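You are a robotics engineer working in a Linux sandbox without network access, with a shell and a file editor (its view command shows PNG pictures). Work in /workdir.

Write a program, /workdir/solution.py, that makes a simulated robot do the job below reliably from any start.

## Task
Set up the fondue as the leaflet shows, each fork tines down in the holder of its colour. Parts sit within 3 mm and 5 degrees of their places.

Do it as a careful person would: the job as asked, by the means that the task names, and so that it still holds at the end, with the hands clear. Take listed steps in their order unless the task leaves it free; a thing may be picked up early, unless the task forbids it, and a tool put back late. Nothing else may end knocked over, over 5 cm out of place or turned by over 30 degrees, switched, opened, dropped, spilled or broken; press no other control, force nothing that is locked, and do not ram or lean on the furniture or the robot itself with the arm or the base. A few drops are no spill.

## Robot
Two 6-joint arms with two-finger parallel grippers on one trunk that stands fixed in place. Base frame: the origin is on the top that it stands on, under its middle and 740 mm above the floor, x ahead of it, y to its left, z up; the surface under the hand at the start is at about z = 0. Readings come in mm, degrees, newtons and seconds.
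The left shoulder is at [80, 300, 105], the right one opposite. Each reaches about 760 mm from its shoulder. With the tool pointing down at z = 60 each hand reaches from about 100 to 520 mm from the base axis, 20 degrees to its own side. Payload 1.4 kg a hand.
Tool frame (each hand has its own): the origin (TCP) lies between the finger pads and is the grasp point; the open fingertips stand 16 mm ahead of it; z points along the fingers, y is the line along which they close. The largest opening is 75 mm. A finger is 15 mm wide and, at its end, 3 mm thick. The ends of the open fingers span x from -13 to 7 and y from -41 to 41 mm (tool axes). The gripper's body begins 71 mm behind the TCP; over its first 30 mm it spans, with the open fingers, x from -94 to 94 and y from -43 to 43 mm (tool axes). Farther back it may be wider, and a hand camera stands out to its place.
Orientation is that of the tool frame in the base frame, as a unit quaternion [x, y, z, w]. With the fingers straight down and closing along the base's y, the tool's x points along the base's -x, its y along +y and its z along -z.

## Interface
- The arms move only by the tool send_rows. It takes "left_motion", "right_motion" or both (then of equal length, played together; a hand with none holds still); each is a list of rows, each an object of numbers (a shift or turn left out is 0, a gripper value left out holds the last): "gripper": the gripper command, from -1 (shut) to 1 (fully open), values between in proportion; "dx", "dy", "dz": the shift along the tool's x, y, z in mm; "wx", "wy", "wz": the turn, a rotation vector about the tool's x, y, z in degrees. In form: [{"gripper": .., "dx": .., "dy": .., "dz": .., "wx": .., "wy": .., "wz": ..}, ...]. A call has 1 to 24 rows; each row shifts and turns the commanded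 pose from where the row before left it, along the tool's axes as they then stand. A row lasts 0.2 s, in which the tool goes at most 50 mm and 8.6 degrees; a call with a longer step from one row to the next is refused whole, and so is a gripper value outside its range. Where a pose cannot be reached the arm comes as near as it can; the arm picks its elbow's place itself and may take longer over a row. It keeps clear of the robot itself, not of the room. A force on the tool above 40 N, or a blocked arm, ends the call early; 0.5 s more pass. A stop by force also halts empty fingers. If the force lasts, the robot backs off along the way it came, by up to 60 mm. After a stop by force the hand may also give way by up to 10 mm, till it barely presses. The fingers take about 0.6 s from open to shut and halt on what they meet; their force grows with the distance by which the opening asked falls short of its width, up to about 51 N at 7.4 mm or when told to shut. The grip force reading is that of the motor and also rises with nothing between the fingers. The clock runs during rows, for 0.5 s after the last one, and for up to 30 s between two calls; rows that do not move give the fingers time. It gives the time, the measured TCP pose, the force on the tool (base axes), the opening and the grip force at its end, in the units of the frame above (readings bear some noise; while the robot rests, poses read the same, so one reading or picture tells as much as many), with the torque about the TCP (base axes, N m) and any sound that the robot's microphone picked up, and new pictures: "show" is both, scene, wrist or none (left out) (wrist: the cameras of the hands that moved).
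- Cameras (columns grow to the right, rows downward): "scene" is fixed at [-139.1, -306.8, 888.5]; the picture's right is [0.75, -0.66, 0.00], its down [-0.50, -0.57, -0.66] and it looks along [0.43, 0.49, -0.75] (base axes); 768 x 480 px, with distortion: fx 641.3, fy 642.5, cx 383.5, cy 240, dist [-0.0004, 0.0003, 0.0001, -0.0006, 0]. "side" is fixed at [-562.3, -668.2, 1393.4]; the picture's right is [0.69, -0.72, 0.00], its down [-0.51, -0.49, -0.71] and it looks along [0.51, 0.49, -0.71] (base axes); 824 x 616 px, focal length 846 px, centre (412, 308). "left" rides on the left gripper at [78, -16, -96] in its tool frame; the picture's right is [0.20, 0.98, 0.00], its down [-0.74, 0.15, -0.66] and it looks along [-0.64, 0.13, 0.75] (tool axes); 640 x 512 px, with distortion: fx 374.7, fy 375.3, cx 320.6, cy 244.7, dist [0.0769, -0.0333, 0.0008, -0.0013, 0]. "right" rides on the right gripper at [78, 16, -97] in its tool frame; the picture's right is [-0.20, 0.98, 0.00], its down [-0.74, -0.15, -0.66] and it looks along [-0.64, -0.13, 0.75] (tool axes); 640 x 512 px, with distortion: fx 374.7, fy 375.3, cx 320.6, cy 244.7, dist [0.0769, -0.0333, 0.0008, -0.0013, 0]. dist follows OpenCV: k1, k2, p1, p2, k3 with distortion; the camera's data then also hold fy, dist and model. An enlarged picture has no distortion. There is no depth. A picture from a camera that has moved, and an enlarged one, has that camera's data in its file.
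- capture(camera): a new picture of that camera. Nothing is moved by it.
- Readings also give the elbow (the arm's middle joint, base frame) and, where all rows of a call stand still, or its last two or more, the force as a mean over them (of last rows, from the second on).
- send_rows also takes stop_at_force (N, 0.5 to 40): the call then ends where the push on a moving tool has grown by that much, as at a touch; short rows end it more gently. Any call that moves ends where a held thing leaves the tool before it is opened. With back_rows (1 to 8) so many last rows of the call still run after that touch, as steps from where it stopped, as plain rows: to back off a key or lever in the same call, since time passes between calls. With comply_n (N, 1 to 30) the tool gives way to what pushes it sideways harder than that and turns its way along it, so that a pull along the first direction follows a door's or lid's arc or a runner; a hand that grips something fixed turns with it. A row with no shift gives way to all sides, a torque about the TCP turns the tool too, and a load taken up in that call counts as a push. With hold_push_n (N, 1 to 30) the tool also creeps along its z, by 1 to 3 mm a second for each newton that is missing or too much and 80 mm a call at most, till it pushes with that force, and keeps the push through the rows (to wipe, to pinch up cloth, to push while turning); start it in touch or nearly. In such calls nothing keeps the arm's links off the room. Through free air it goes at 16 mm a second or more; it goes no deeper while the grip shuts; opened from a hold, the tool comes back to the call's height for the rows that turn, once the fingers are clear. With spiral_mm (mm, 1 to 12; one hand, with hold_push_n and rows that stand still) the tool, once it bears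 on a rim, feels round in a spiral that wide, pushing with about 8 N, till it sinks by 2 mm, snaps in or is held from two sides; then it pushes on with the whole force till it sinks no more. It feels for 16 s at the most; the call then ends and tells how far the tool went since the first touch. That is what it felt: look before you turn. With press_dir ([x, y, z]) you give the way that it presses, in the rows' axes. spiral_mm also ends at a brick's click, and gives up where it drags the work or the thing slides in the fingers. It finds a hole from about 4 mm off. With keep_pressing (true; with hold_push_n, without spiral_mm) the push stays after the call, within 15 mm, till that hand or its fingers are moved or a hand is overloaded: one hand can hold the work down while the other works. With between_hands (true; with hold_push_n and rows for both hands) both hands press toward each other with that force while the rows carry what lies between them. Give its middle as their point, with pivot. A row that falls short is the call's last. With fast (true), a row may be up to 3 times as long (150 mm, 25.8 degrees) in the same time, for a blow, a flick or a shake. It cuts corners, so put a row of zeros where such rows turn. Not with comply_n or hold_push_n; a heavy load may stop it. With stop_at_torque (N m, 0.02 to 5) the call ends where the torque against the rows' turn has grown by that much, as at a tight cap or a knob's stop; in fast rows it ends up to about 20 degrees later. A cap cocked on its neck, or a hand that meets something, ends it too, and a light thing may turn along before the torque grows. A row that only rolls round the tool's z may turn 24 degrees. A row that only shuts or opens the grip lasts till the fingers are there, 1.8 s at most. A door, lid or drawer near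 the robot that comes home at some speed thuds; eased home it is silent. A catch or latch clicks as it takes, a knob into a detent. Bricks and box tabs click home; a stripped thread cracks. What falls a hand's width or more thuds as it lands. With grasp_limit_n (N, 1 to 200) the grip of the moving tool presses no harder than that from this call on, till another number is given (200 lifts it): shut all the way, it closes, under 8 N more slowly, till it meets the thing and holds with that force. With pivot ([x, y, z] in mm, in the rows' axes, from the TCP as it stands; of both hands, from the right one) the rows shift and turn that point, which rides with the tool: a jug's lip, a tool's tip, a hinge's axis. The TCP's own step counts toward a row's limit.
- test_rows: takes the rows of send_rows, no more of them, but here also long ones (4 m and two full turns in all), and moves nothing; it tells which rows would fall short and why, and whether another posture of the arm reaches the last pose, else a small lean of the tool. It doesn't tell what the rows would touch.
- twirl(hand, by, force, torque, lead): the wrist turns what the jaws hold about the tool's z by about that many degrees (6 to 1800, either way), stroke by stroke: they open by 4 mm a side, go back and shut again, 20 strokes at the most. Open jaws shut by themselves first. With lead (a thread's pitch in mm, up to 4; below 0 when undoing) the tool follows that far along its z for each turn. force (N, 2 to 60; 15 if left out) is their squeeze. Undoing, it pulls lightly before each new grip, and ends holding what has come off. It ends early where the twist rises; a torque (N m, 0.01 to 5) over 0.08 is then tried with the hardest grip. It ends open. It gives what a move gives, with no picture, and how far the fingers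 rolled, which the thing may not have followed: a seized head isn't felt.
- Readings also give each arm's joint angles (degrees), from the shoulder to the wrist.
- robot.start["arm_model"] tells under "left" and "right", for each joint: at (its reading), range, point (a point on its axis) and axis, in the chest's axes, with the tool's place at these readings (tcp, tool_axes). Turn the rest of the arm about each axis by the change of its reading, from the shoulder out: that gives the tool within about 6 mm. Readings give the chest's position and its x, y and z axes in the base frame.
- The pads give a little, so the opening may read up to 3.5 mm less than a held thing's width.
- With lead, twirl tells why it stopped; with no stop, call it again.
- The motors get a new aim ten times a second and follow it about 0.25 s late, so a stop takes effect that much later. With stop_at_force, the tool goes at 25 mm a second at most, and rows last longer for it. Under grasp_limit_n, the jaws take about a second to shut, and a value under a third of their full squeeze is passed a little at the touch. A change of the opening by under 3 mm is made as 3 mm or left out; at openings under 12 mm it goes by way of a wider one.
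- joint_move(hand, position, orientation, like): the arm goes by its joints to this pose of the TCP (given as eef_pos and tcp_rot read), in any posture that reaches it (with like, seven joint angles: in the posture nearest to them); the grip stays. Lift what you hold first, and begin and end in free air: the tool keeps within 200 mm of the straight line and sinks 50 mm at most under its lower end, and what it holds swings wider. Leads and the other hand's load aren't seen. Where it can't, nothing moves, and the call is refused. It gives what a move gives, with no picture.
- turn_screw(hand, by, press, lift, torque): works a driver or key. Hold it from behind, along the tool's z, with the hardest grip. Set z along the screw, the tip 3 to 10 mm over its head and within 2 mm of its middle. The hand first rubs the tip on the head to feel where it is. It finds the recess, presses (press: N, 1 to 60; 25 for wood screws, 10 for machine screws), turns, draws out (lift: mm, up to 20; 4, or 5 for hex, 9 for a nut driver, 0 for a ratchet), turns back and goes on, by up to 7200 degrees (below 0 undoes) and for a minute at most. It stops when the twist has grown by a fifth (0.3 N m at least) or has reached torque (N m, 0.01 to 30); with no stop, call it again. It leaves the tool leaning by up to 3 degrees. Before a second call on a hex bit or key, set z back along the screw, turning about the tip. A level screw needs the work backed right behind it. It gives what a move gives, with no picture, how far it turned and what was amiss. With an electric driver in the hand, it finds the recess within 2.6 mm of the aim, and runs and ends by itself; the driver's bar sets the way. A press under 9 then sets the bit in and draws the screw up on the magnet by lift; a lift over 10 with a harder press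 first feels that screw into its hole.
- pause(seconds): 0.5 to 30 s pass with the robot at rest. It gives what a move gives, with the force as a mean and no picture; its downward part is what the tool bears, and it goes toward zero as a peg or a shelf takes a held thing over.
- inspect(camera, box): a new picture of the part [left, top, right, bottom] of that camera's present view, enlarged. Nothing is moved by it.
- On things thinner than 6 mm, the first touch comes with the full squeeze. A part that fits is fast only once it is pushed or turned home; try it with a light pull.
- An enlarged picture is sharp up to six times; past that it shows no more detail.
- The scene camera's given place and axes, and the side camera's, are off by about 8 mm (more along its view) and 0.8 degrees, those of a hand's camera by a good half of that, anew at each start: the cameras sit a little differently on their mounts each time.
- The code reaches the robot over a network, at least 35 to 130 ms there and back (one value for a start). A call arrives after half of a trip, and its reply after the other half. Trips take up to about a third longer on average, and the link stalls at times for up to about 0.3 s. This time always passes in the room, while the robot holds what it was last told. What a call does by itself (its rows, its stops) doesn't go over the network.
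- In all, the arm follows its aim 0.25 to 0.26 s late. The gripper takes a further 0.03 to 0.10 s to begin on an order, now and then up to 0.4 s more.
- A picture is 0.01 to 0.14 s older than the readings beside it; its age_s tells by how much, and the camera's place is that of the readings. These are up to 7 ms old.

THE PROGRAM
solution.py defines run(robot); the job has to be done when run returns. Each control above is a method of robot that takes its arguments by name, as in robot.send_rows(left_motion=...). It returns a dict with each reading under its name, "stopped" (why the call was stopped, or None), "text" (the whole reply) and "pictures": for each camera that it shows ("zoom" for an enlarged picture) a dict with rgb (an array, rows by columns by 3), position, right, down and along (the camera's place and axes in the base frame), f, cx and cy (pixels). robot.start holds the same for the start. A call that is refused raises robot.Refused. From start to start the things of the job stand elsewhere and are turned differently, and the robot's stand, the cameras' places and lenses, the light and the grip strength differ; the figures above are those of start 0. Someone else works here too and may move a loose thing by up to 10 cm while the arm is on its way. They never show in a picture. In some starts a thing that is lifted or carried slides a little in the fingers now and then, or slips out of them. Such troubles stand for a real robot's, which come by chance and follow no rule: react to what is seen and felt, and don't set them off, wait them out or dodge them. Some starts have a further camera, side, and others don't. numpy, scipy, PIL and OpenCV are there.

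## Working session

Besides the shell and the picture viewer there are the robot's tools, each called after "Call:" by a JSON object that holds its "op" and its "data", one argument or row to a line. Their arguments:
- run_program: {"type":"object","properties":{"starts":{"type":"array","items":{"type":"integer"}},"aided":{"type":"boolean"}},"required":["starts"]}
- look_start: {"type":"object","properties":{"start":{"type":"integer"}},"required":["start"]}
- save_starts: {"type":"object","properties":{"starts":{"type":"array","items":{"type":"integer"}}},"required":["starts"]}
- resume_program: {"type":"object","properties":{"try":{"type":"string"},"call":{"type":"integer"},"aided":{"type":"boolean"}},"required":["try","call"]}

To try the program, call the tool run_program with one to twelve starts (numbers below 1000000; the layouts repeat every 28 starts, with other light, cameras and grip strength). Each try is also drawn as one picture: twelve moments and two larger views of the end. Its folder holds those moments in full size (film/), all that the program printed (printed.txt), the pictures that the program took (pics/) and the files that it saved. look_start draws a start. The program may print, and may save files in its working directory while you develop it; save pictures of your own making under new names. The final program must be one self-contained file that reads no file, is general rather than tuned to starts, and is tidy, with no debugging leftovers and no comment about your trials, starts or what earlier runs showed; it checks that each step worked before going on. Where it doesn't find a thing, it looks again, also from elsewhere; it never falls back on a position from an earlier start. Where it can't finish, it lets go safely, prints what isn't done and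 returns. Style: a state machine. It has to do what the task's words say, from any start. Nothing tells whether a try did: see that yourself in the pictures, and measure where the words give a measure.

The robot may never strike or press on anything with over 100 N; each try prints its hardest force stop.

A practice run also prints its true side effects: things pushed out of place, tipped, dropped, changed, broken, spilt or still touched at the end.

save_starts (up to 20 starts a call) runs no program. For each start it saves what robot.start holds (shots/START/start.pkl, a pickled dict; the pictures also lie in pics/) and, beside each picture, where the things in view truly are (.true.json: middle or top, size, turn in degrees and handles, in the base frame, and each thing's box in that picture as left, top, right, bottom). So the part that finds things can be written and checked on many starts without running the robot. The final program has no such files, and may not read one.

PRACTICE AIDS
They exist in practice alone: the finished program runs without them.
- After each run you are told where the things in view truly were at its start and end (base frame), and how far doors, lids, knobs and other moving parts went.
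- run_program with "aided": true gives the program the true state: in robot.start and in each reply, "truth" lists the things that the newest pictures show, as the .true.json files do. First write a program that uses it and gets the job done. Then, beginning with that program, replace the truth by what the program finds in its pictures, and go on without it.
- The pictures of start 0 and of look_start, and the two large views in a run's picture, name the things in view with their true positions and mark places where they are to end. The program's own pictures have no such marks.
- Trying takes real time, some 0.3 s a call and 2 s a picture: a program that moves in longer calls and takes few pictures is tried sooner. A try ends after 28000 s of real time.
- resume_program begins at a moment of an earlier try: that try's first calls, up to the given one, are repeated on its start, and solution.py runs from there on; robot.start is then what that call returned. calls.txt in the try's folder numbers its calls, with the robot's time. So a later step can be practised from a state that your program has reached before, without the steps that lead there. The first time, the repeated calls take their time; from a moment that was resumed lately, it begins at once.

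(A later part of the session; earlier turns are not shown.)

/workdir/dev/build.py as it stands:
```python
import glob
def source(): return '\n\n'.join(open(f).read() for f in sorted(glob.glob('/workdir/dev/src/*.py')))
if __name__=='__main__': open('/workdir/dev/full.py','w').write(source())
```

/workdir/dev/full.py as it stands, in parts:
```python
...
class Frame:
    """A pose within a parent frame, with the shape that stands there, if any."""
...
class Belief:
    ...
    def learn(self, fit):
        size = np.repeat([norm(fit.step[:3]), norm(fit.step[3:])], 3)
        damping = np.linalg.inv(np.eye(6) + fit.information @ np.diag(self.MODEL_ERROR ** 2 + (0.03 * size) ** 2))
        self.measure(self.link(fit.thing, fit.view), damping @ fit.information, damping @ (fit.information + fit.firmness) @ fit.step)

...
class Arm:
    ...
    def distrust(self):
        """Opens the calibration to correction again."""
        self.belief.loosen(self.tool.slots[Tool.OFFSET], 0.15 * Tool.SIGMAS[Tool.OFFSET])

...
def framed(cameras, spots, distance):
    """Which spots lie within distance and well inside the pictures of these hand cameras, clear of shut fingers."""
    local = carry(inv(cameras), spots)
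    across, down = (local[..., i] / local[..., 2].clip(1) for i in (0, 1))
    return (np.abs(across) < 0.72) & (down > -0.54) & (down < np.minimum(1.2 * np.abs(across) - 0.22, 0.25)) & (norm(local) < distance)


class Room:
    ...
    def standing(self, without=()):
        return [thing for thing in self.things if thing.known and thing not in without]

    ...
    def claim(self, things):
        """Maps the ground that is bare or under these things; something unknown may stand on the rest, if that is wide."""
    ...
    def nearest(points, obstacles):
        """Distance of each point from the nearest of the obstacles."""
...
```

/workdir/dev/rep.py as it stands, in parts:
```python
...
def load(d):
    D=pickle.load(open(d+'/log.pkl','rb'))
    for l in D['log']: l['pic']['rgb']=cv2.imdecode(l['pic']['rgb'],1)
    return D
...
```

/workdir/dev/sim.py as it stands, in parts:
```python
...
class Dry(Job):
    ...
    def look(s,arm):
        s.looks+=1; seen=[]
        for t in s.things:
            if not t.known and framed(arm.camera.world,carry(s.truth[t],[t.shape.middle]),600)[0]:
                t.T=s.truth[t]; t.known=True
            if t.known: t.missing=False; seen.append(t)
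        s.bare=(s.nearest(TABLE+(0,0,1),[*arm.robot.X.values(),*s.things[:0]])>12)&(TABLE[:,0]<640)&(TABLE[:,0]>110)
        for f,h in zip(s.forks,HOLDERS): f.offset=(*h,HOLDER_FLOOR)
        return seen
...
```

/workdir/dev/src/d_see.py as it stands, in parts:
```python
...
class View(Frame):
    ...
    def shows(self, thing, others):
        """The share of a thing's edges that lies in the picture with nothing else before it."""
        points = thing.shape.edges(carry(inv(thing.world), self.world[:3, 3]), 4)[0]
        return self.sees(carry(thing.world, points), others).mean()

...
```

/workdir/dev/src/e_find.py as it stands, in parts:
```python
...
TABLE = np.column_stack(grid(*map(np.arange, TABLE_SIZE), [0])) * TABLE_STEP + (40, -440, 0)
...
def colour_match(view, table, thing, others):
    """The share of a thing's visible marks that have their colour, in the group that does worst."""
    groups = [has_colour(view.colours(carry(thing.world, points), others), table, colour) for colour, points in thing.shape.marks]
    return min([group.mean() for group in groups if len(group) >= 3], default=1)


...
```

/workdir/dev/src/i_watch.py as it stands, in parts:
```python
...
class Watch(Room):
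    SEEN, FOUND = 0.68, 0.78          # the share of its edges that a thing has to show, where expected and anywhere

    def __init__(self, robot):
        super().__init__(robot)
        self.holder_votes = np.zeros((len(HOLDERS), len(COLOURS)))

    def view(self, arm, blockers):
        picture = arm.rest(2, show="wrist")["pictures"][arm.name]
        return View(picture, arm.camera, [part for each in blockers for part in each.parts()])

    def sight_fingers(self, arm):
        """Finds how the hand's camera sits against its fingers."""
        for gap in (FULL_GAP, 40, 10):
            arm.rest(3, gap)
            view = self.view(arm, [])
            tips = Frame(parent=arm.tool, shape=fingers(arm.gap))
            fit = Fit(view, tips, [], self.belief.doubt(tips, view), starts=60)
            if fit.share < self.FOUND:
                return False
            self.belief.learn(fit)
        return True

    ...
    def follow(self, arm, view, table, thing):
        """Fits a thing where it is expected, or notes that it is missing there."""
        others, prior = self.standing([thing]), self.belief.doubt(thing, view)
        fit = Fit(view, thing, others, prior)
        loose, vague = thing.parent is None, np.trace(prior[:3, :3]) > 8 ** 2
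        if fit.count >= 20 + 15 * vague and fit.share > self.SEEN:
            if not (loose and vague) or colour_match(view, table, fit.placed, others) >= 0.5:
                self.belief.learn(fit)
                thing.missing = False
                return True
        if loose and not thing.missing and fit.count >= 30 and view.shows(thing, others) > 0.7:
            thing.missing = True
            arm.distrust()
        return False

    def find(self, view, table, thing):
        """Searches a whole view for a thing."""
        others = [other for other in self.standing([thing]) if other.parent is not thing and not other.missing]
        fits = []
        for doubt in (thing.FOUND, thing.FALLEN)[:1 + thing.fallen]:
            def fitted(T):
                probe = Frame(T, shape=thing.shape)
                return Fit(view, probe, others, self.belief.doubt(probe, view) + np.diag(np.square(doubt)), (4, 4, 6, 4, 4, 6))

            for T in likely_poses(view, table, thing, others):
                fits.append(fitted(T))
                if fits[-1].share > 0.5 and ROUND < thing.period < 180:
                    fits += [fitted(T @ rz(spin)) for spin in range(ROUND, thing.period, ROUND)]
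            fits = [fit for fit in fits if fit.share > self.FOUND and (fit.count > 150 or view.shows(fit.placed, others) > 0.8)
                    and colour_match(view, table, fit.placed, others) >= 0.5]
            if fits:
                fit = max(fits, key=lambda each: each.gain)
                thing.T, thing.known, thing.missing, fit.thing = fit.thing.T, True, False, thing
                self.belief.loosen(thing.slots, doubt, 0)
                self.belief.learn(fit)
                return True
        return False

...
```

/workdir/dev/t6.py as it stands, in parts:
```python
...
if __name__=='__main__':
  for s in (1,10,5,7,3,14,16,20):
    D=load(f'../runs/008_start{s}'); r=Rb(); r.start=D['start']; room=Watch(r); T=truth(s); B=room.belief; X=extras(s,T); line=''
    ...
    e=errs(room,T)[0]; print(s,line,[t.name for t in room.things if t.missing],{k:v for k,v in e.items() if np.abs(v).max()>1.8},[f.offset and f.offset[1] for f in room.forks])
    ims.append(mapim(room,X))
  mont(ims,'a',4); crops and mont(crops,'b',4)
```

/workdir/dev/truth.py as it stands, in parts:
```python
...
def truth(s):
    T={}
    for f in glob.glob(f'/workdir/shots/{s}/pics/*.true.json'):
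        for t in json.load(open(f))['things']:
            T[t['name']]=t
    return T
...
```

View /workdir/view/a.png

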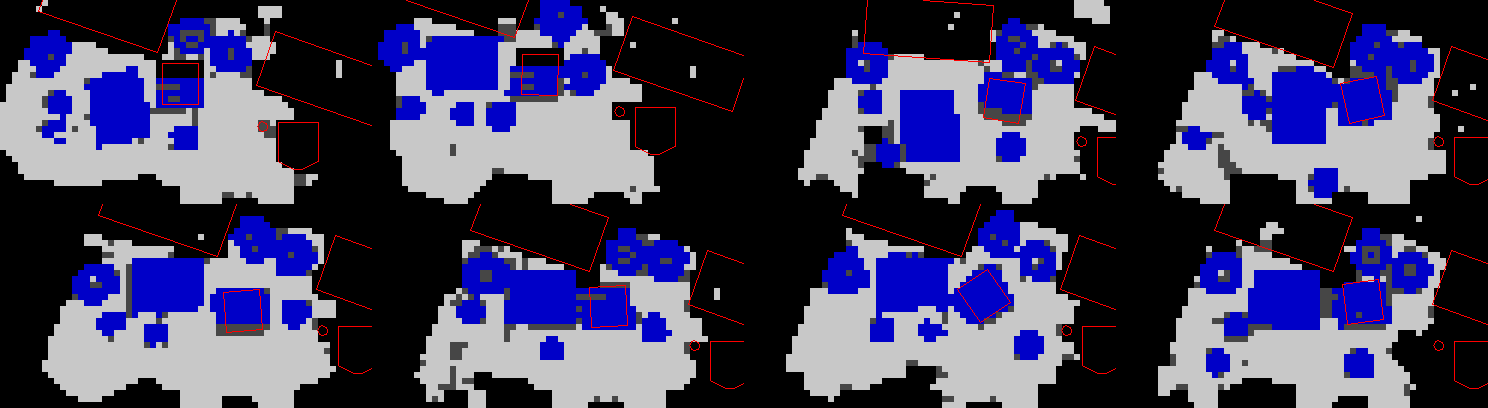

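View /workdir/view/b.png

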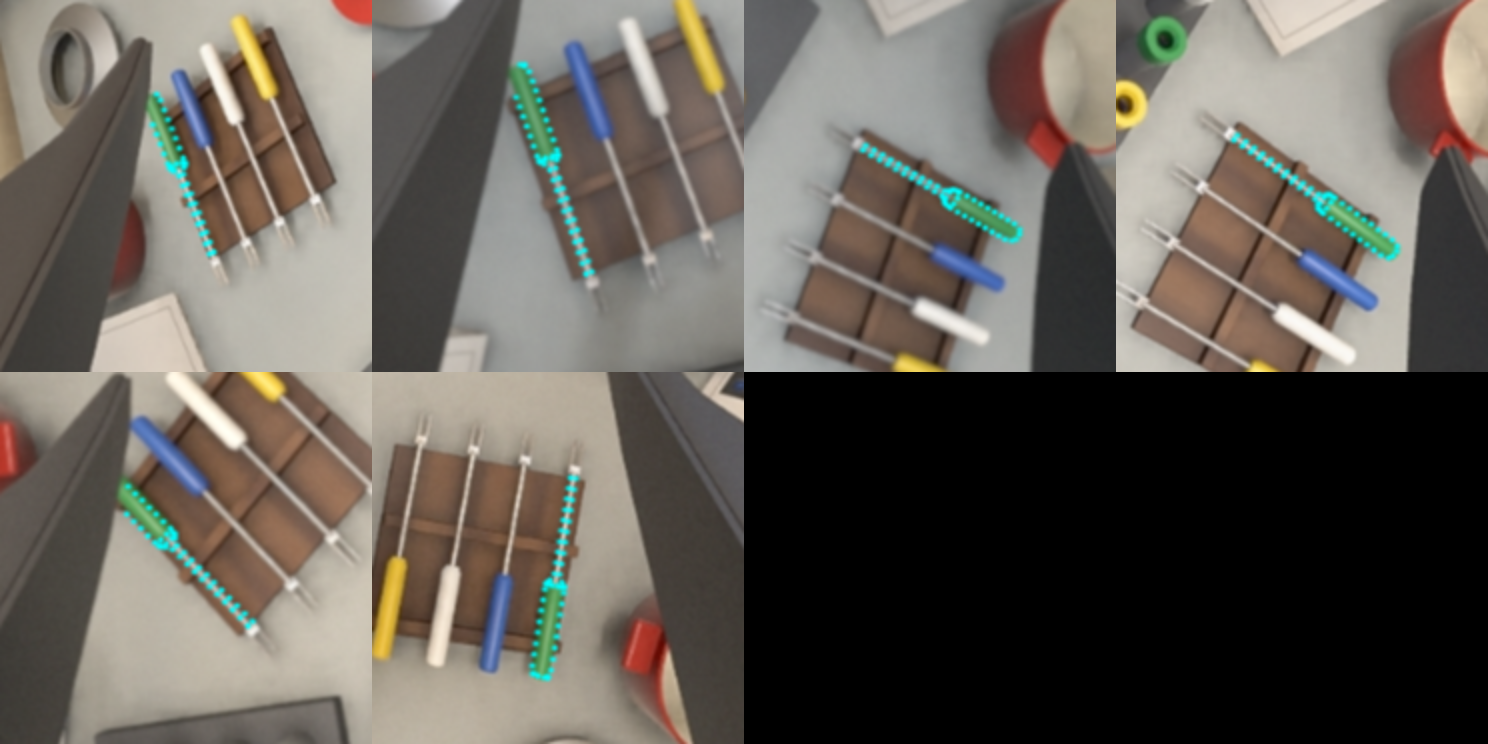

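```bash
cd /workdir/dev; python - <<'E'
import glob,json
for s in (1,5,3):
    for f in sorted(glob.glob(f'/workdir/shots/{s}/pics/*.true.json')):
        print(s,f[-18:-10],[(t['name'][:3],t['centre'][:2],t['yaw'],t['tilt']) for t in json.load(open(f))['things'] if 'fondue fork' in t['name']])
E
sed -i "s/    ims.append(mapim(room,X))/    ims.append(mapim(room,X)); print([(f.name[:3],carry(f.world,(0,0,78.5)).round().tolist(),f.world[:2,2].round(1).tolist()) for f in room.forks])/; s/for s in (1,10,5,7,3,14,16,20)/for s in map(int,sys.argv[1:])/" t6.py; python t6.py 1 5 | grep "^\["
```

```text
1 000_left [('blu', [448.0, 199.0], 0.0, 87), ('yel', [376.0, 199.0], 0.0, 87), ('gre', [484.0, 199.0], 0.0, 87), ('whi', [412.0, 199.0], 0.0, 87)]
1 00_right [('blu', [448.0, 199.0], 0.0, 87), ('yel', [376.0, 199.0], 0.0, 87), ('gre', [484.0, 199.0], 0.0, 87), ('whi', [412.0, 199.0], 0.0, 87)]
1 00_scene [('blu', [448.0, 199.0], 0.0, 87), ('yel', [376.0, 199.0], 0.0, 87), ('gre', [484.0, 199.0], 0.0, 87), ('whi', [412.0, 199.0], 0.0, 87)]
1 000_side [('blu', [448.0, 199.0], 0.0, 87), ('yel', [376.0, 199.0], 0.0, 87), ('gre', [484.0, 199.0], 0.0, 87), ('whi', [412.0, 199.0], 0.0, 87)]
5 000_left [('blu', [394.0, -71.0], -9.0, 87), ('yel', [323.0, -59.0], -9.0, 87), ('gre', [429.0, -77.0], -9.0, 87), ('whi', [358.0, -65.0], -9.0, 87)]
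5 00_right [('blu', [394.0, -71.0], -9.0, 87), ('yel', [323.0, -59.0], -9.0, 87), ('gre', [429.0, -77.0], -9.0, 87), ('whi', [358.0, -65.0], -9.0, 87)]
5 00_scene [('blu', [394.0, -71.0], -9.0, 87), ('yel', [323.0, -59.0], -9.0, 87), ('gre', [429.0, -77.0], -9.0, 87), ('whi', [358.0, -65.0], -9.0, 87)]
5 000_side [('blu', [394.0, -71.0], -9.0, 87), ('yel', [323.0, -59.0], -9.0, 87), ('gre', [429.0, -77.0], -9.0, 87), ('whi', [358.0, -65.0], -9.0, 87)]
3 000_left [('blu', [370.0, -9.0], 5.0, 87), ('yel', [299.0, -14.0], 5.0, 87), ('gre', [406.0, -6.0], 5.0, 87), ('whi', [335.0, -11.0], 5.0, 87)]
3 00_right [('blu', [370.0, -9.0], 5.0, 87), ('yel', [299.0, -14.0], 5.0, 87), ('gre', [406.0, -6.0], 5.0, 87), ('whi', [335.0, -11.0], 5.0, 87)]
3 00_scene [('blu', [370.0, -9.0], 5.0, 87), ('yel', [299.0, -14.0], 5.0, 87), ('gre', [406.0, -6.0], 5.0, 87), ('whi', [335.0, -11.0], 5.0, 87)]
3 000_side [('blu', [370.0, -9.0], 5.0, 87), ('yel', [299.0, -14.0], 5.0, 87), ('gre', [406.0, -6.0], 5.0, 87), ('whi', [335.0, -11.0], 5.0, 87)]
[('blu', [437.0, 202.0, 15.0], [-0.0, -1.0]), ('yel', [364.0, 202.0, 15.0], [-0.0, -1.0]), ('gre', [364.0, 202.0, 15.0], [-0.0, -1.0]), ('whi', [400.0, 202.0, 15.0], [-0.0, -1.0])]
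[('blu', [402.0, -82.0, 15.0], [-0.2, -1.0]), ('yel', [402.0, -82.0, 15.0], [-0.2, -1.0]), ('gre', [438.0, -88.0, 15.0], [-0.2, -1.0]), ('whi', [367.0, -75.0, 15.0], [-0.2, -1.0])]
```

```bash
cd /workdir/dev; python - <<'E'
p='/workdir/dev/src/'
def sub(f,a,b,n=1):
    s=open(p+f).read(); assert a in s,(f,a); open(p+f,'w').write(s.replace(a,b))
sub('e_find.py','''    """The share of a thing's visible marks that have their colour, in the group that does worst."""''','''    """The share of a thing's visible marks that have their colour, in the group that does worst; the first has to show."""''')
sub('e_find.py','''    return min([group.mean() for group in groups if len(group) >= 3], default=1)''','''    return min(group.mean() for group in groups if len(group) >= 3) if len(groups[0]) >= 3 else 0''')
s=open(p+'i_watch.py').read(); a=s.index('        loose, vague'); b=s.index('    def find(')
s=s[:a]+'''        loose, vague = thing.parent is None, np.trace(prior[:3, :3]) > 8 ** 2
        if vague:
            seen = fit.count >= 35 and fit.share > self.SOUGHT and (not loose or colour_match(view, table, fit.placed, others) >= 0.5)
        else:
            seen = fit.count >= 20 and fit.share > self.EXPECTED
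        if seen:
            self.belief.learn(fit)
            thing.missing = False
        elif loose and not thing.missing and fit.count >= 30 and (vague or fit.share < 0.5) and view.shows(thing, others) > 0.7:
            thing.missing = True
            arm.distrust()
        return seen

'''+s[b:]
s=s.replace('    SEEN, FOUND = 0.68, 0.78          # the share of its edges that a thing has to show, where expected and anywhere','    EXPECTED, SOUGHT = 0.62, 0.75       # the share of its edges that a thing has to show, where it is expected and elsewhere')
s=s.replace('self.FOUND','self.SOUGHT')
open(p+'i_watch.py','w').write(s)
s=open('sim.py').read()
s=s.replace("s.bare=(s.nearest(TABLE+(0,0,1),[*arm.robot.X.values(),*s.things[:0]])>12)&(TABLE[:,0]<640)&(TABLE[:,0]>110)","s.bare_votes[framed(arm.camera.world,TABLE,600)&(s.nearest(TABLE+(0,0,1),[*arm.robot.X.values(),*[Frame(t.world if t.known else s.truth[t],shape=t.shape) for t in s.things]])>22)&(TABLE[:,0]<660)&(TABLE[:,0]>110)]=1; s.claim([t for t in s.standing() if t.parent is None])")
open('sim.py','w').write(s)
E
python build.py; python t6.py 1 10 5 7 3 14 16 20 | grep -v "^\["; (python sim.py $(seq 0 2 27) > /tmp/s0.txt 2>&1 &  python sim.py $(seq 1 2 27) > /tmp/s1.txt 2>&1; wait); cat /tmp/s0.txt /tmp/s1.txt | grep -v "is set up"
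```

```text
1  9 7 7 5 3 3 1 0 0 [] {} [-57.0, -19.0, 19.0, 57.0]
10  10 5 3 2 2 0 0 0 0 [] {} [-57.0, -19.0, 19.0, 57.0]
5  6 5 4 1 1 1 1 1 1 ['flame ring'] {'burner': [-0.5, -2.6, -0.0]} [-57.0, -19.0, 19.0, 57.0]
7  5 3 2 1 0 0 0 0 0 [] {} [-57.0, -19.0, 19.0, 57.0]
3  6 4 2 0 0 0 0 0 0 [] {'blue fork': [0.0, 0.4, 2.0], 'green fork': [-0.3, -0.3, 2.6]} [-57.0, -19.0, 19.0, 57.0]
14  5 3 1 1 1 1 0 0 0 [] {} [-57.0, -19.0, 19.0, 57.0]
16  5 2 2 2 1 0 0 0 0 [] {'blue fork': [1.0, 2.1, -5.3], 'green fork': [0.0, 3.7, -3.7]} [-57.0, -19.0, 19.0, 57.0]
20  5 4 3 1 0 0 0 0 0 [] {} [-57.0, -19.0, 19.0, 57.0]
0 bur:L20 fla:L19 sta:L29 pot:R40 (220,159) pot:L30 spl:R20 (199,-140) spl:L30 lid:L29 blu:R28 w9/285 yel:R12 w7/318 gre:R23 >:L78 w9/378 whi:R15 >:L63 w9/371 | 237 1858 126 23s {'leafM': (5, 'r', 'survey')}
Setback in hand_over: the hands can't meet with the blue fork
Setback in hand_over: the hands can't meet with the blue fork
Setback in hand_over: the hands can't meet with the blue fork
Setback in hand_over: the hands can't meet with the blue fork
Setback in hand_over: the hands can't meet with the blue fork
Setback in hand_over: the hands can't meet with the blue fork
Setback in hand_over: the hands can't meet with the blue fork
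Setback in hand_over: the hands can't meet with the blue fork
Not done: blue fork, yellow fork, green fork, white fork
2 bur:L40 fla:L19 sta:L29 pot:R40 spl:R19 (280,39) spl:L30 lid:L29 blu:R26 | 144 951 67 17s {'leafM': (6, 'r', 'survey')}
Setback in hand_over: the hands can't meet with the green fork
Setback in hand_over: the hands can't meet with the green fork
Setback in hand_over: the hands can't meet with the green fork
Setback in hand_over: the hands can't meet with the green fork
Setback in hand_over: the hands can't meet with the green fork
Setback in hand_over: the hands can't meet with the green fork
Setback in hand_over: the hands can't meet with the green fork
Setback in hand_over: the hands can't meet with the green fork
Not done: green fork, white fork
4 bur:L20 fla:L19 sta:L29 pot:R40 (200,0) pot:L30 spl:R19 (219,99) spl:L30 lid:L40 blu:R12 w7/310 yel:L20 w9/285 gre:R26 | 200 1482 99 15s {'leafM': (5, 'r', 'survey'), 'rest': (13, 'l', 'lid'), 'leafF': (-11, 'l', 'yellow fork')}
Setback in hand_over: the hands can't meet with the blue fork
Setback in hand_over: the hands can't meet with the blue fork
Setback in hand_over: the hands can't meet with the blue fork
Setback in hand_over: the hands can't meet with the blue fork
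Setback in hand_over: the hands can't meet with the blue fork
Setback in hand_over: the hands can't meet with the blue fork
Setback in hand_over: the hands can't meet with the blue fork
Setback in hand_over: the hands can't meet with the blue fork
Not done: blue fork, yellow fork, green fork, white fork
6 bur:L20 fla:L40 sta:L29 pot:R40 spl:R40 (200,79) spl:L30 lid:L29 blu:R26 | 147 1090 67 14s {'leafM': (5, 'r', 'survey'), 'rest': (16, 'r', 'splash guard')}
8 bur:L19 fla:L19 sta:L29 pot:L40 spl:R19 (200,19) spl:L30 lid:L40 blu:R28 w2/325 yel:R26 w5/272 gre:R28 w6/271 whi:R15 w5/288 | 209 1732 107 14s {'mill': (4, 'r', 'survey'), 'leafM': (13, 'r', 'survey')}
Setback in pick: no hand can get at the stand
Setback in pick: no hand can get at the stand
Setback in pick: no hand can get at the stand
Setback in pick: no hand can get at the stand
Setback in pick: no hand can get at the stand
Setback in pick: no hand can get at the stand
Setback in pick: no hand can get at the stand
Setback in pick: no hand can get at the stand
Not done: stand, pot, splash guard, lid, blue fork, yellow fork, green fork, white fork
10 bur:L29 fla:L29 | 66 462 24 2s {'leafM': (6, 'r', 'survey')}
12 bur:L20 fla:L19 sta:L29 pot:R40 (200,-20) pot:L30 spl:R19 (199,-39) spl:L30 lid:L40 blu:R26 w1/302 yel:R28 w5/252 gre:R32 w6/286 whi:R23 w7/306 | 230 1907 118 15s {'leafM': (6, 'r', 'survey')}
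14 bur:L19 fla:L19 sta:L29 pot:L40 spl:R19 (200,19) spl:L30 lid:L40 blu:R26 w6/312 yel:R28 w8/321 gre:R23 >:L68 w9/432 whi:R15 >:L72 w9/394 | 233 1897 116 20s {'mill': (9, 'r', 'splash guard'), 'leafM': (13, 'r', 'survey')}
16 bur:L20 fla:L20 sta:L29 pot:R40 (200,39) pot:L30 spl:R19 (219,119) spl:L30 lid:L40 blu:R10 w9/271 yel:R2 w7/323 gre:R20 w8/411 whi:R10 w9/328 | 215 1690 112 13s {'leafM': (5, 'r', 'survey'), 'leafF': (-14, 'r', 'yellow fork')}
18 bur:L19 fla:L19 sta:L29 pot:R40 (180,-40) pot:L30 spl:R19 (179,-39) spl:L40 lid:L40 blu:R12 >:L84 w9/365 yel:R10 >:L70 w8/421 gre:R15 >:L67 w5/437 whi:R12 >:L90 w8/371 | 277 2314 139 20s {'leafM': (5, 'r', 'survey'), 'rest': (19, 'r', 'pot')}
Setback in pick: no clear way for the right arm
Setback in pick: no clear way for the right arm
Setback in pick: no clear way for the right arm
Setback in pick: no clear way for the right arm
Setback in pick: no clear way for the right arm
Setback in pick: no clear way for the right arm
Setback in pick: no clear way for the right arm
Setback in pick: no clear way for the right arm
Not done: yellow fork, green fork, white fork
Setback in give_up: no clear way for the right arm
20 bur:L19 fla:L40 sta:L29 pot:L40 spl:R19 (200,119) spl:L30 lid:L40 blu:R28 w9/285 yel:R28 yel:R28 yel:R28 yel:R28 yel:R28 yel:R28 yel:R28 yel:R28 | 168 1229 73 31s {'mill': (4, 'r', 'survey'), 'leafM': (13, 'r', 'survey')}
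Setback in hand_over: the hands can't meet with the blue fork
Setback in hand_over: the hands can't meet with the blue fork
Setback in hand_over: the hands can't meet with the blue fork
Setback in hand_over: the hands can't meet with the blue fork
Setback in hand_over: the hands can't meet with the blue fork
Setback in hand_over: the hands can't meet with the blue fork
Setback in hand_over: the hands can't meet with the blue fork
Setback in hand_over: the hands can't meet with the blue fork
Not done: blue fork, yellow fork, green fork, white fork
22 bur:L20 fla:L10 sta:L19 pot:R40 spl:R40 lid:L40 blu:R26 | 133 932 59 13s {'mill': (4, 'r', 'survey'), 'leafM': (14, 'r', 'survey'), 'rest': (16, 'r', 'splash guard')}
Setback in place: no clear way for the right arm
Setback in place: no clear way for the right arm
Setback in place: no clear way for the right arm
Setback in place: no clear way for the right arm
Setback in place: no clear way for the right arm
Setback in place: no clear way for the right arm
24 bur:L19 fla:L19 sta:L29 pot:R40 spl:R19 (200,79) spl:L30 lid:L40 blu:R15 >:L64 w8/357 yel:R20 >:L87 w5/454 gre:R10 w1/351 whi:R15 >:L74 w8/373 | 252 1929 122 32s {'leafM': (6, 'r', 'survey')}
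Setback in hand_over: the hands can't meet with the green fork
Setback in hand_over: the hands can't meet with the green fork
Setback in hand_over: the hands can't meet with the green fork
Setback in hand_over: the hands can't meet with the green fork
Setback in hand_over: the hands can't meet with the green fork
Setback in hand_over: the hands can't meet with the green fork
Setback in hand_over: the hands can't meet with the green fork
Setback in hand_over: the hands can't meet with the green fork
Not done: green fork, white fork
26 bur:L19 fla:L19 sta:L29 pot:R40 (180,99) pot:L30 spl:R9 (179,79) spl:L40 lid:L29 blu:L20 w8/335 yel:R15 >:L59 w9/379 gre:R28 | 210 1570 103 17s {'leafM': (6, 'r', 'survey'), 'leafF': (-22, 'l', 'blue fork')}
1 bur:L20 fla:L19 sta:L40 pot:L40 spl:L40 lid:L29 blu:L15 w8/409 yel:L12 w8/411 gre:L15 w8/350 whi:L12 w9/330 | 215 2102 105 23s {'mill': (0, 'r', 'survey')}
3 bur:L19 fla:L20 sta:L29 pot:R40 (200,139) pot:L30 spl:R19 (219,179) spl:L30 lid:L40 blu:R12 w8/305 yel:L20 w9/316 gre:R15 >:L49 w9/432 whi:L18 (224,119) whi:R10 w9/389 | 239 1870 126 18s {'leafM': (6, 'r', 'survey'), 'rest': (16, 'l', 'lid'), 'leafF': (-11, 'l', 'yellow fork')}
Setback in pick: no clear way for the right arm
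5 bur:L10 fla:L19 sta:L29 pot:R40 spl:R40 lid:L29 blu:R32 w7/313 yel:R32 w6/314 gre:R15 gre:R15 >:L59 w9/386 whi:L20 w8/325 | 206 1740 102 18s {'leafF': (1, 'l', 'stand')}
Setback in place: the blue fork can't be seen from the side
Setback in place: the blue fork can't be seen from the side
Setback in place: the blue fork can't be seen from the side
Setback in place: the blue fork can't be seen from the side
Setback in place: the blue fork can't be seen from the side
Setback in place: the blue fork can't be seen from the side
Setback in place: the blue fork can't be seen from the side
Setback in place: the blue fork can't be seen from the side
Not done: blue fork, yellow fork, green fork, white fork
7 bur:L19 fla:L40 sta:L29 pot:L40 spl:R19 (200,-80) spl:L30 lid:L40 blu:R2 | 170 1334 77 14s {'mill': (3, 'r', 'survey'), 'leafM': (13, 'r', 'survey'), 'leafF': (11, 'l', 'pot')}
9 bur:L20 fla:L19 sta:L29 pot:R40 (220,79) pot:L30 spl:R19 (219,40) spl:L30 lid:L40 blu:R12 w8/305 yel:L20 w9/316 gre:R23 >:L59 w9/432 whi:L20 (219,170) whi:R10 w9/389 | 244 1875 126 15s {'leafM': (6, 'r', 'survey'), 'leafF': (-11, 'l', 'yellow fork')}
Setback in set_down: no free spot for the splash guard
Setback in set_down: no free spot for the splash guard
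Setback in set_down: no free spot for the splash guard
Setback in set_down: no free spot for the splash guard
Setback in set_down: no free spot for the splash guard
Setback in set_down: no free spot for the splash guard
Setback in set_down: no free spot for the splash guard
Setback in set_down: no free spot for the splash guard
Not done: splash guard, lid, blue fork, yellow fork, green fork, white fork
11 bur:L19 fla:L9 sta:L29 pot:R40 spl:R40 | 97 668 43 14s {'mill': (13, 'r', 'splash guard'), 'leafM': (14, 'r', 'survey')}
13 bur:L19 fla:L19 sta:L29 pot:L40 spl:R19 (199,139) spl:L30 lid:L40 blu:R26 w6/275 yel:R28 w8/269 gre:R32 w7/271 whi:R12 >:L98 w9/406 | 230 1927 113 17s {'mill': (4, 'r', 'survey'), 'leafM': (13, 'r', 'survey'), 'leafF': (-1, 'r', 'white fork')}
15 bur:L10 fla:L20 sta:L29 pot:R40 (240,159) pot:L30 spl:R29 (219,98) spl:L30 lid:L40 blu:R12 w8/305 yel:L20 w9/316 gre:R10 w9/339 whi:R2 w9/328 | 218 1737 112 15s {'leafM': (5, 'r', 'survey'), 'leafF': (-11, 'l', 'yellow fork')}
17 bur:L19 fla:L19 sta:L29 pot:R40 (240,-20) pot:L30 spl:R19 (219,59) spl:L30 lid:L40 blu:R28 w7/290 yel:R15 w8/321 gre:R23 w8/300 whi:R15 >:L85 w9/362 | 231 1828 118 16s {'leafM': (6, 'r', 'survey')}
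Setback in hand_over: the hands can't meet with the green fork
Setback in hand_over: the hands can't meet with the green fork
Setback in hand_over: the hands can't meet with the green fork
Setback in hand_over: the hands can't meet with the green fork
Setback in hand_over: the hands can't meet with the green fork
Setback in hand_over: the hands can't meet with the green fork
Setback in hand_over: the hands can't meet with the green fork
Setback in hand_over: the hands can't meet with the green fork
Not done: green fork, white fork
19 bur:L20 fla:L19 sta:L29 pot:L40 spl:R19 (200,119) spl:L30 lid:L29 blu:R26 w6/271 yel:L20 w9/285 gre:R26 | 194 1440 91 15s {'mill': (4, 'r', 'survey'), 'leafM': (13, 'r', 'survey'), 'leafF': (-11, 'l', 'yellow fork')}
Setback in hand_over: the hands can't meet with the green fork
Setback in hand_over: the hands can't meet with the green fork
Setback in hand_over: the hands can't meet with the green fork
Setback in hand_over: the hands can't meet with the green fork
Setback in hand_over: the hands can't meet with the green fork
Setback in hand_over: the hands can't meet with the green fork
Setback in hand_over: the hands can't meet with the green fork
Setback in hand_over: the hands can't meet with the green fork
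Not done: green fork, white fork
21 bur:L19 fla:L29 sta:L29 pot:R40 (240,-40) pot:L30 spl:R29 (239,-40) spl:L30 lid:L40 blu:R15 >:L79 w9/408 yel:R15 >:L68 w9/373 gre:R32 | 231 1697 112 18s {'leafM': (5, 'r', 'survey')}
23 bur:L19 fla:L40 sta:L29 pot:L40 spl:L40 lid:L40 blu:R26 w6/271 yel:R28 w7/317 gre:R23 >:L87 w9/407 whi:R15 >:L85 w9/371 | 224 1882 110 18s {'mill': (4, 'r', 'survey'), 'leafM': (13, 'r', 'survey')}
Setback in hand_over: the hands can't meet with the blue fork
Setback in hand_over: the hands can't meet with the blue fork
Setback in hand_over: the hands can't meet with the blue fork
Setback in hand_over: the hands can't meet with the blue fork
Setback in hand_over: the hands can't meet with the blue fork
Setback in hand_over: the hands can't meet with the blue fork
Setback in hand_over: the hands can't meet with the blue fork
Setback in hand_over: the hands can't meet with the blue fork
Not done: blue fork, yellow fork, green fork, white fork
25 bur:L9 fla:L19 sta:L29 pot:R40 (200,39) pot:L30 spl:L40 lid:L40 blu:R28 | 146 1054 67 13s {'leafM': (5, 'r', 'survey'), 'rest': (16, 'l', 'splash guard')}
27 bur:L19 fla:L10 sta:L29 pot:R40 (200,79) pot:L30 spl:R29 (239,179) spl:L30 lid:L40 blu:R12 w8/286 yel:L20 w9/362 gre:R15 >:L68 w9/358 whi:L20 (239,-104) whi:R1 w9/314 | 242 1887 125 14s {'leafM': (6, 'r', 'survey'), 'leafF': (-11, 'l', 'yellow fork')}
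```

```bash
cd /workdir; ls; ls dev dev/src; wc -l dev/src/*.py
```

```text
dev
pics
runs
shots
solution.py
start0
view
dev:
__pycache__
build.py
col.pkl
d1.py
d2.py
d3.py
d4.py
d5.py
dims.py
ex1.py
ex2.py
ex3.py
ex4.py
full.py
k1.pkl
k1.py
k2.py
k3.py
k4.py
kin.py
mont.py
mot.py
old
rep.py
sim.py
src
t1.py
t2.py
t3.py
t4.py
t5.py
t6.py
truth.py

dev/src:
a_geom.py
b_shapes.py
c_belief.py
d_see.py
e_find.py
f_arm.py
g_things.py
h_room.py
i_watch.py
j_plan.py
k_job.py
  219 dev/src/a_geom.py
  116 dev/src/b_shapes.py
   85 dev/src/c_belief.py
  160 dev/src/d_see.py
   82 dev/src/e_find.py
  197 dev/src/f_arm.py
   75 dev/src/g_things.py
  159 dev/src/h_room.py
  133 dev/src/i_watch.py
  145 dev/src/j_plan.py
  274 dev/src/k_job.py
 1645 total
```

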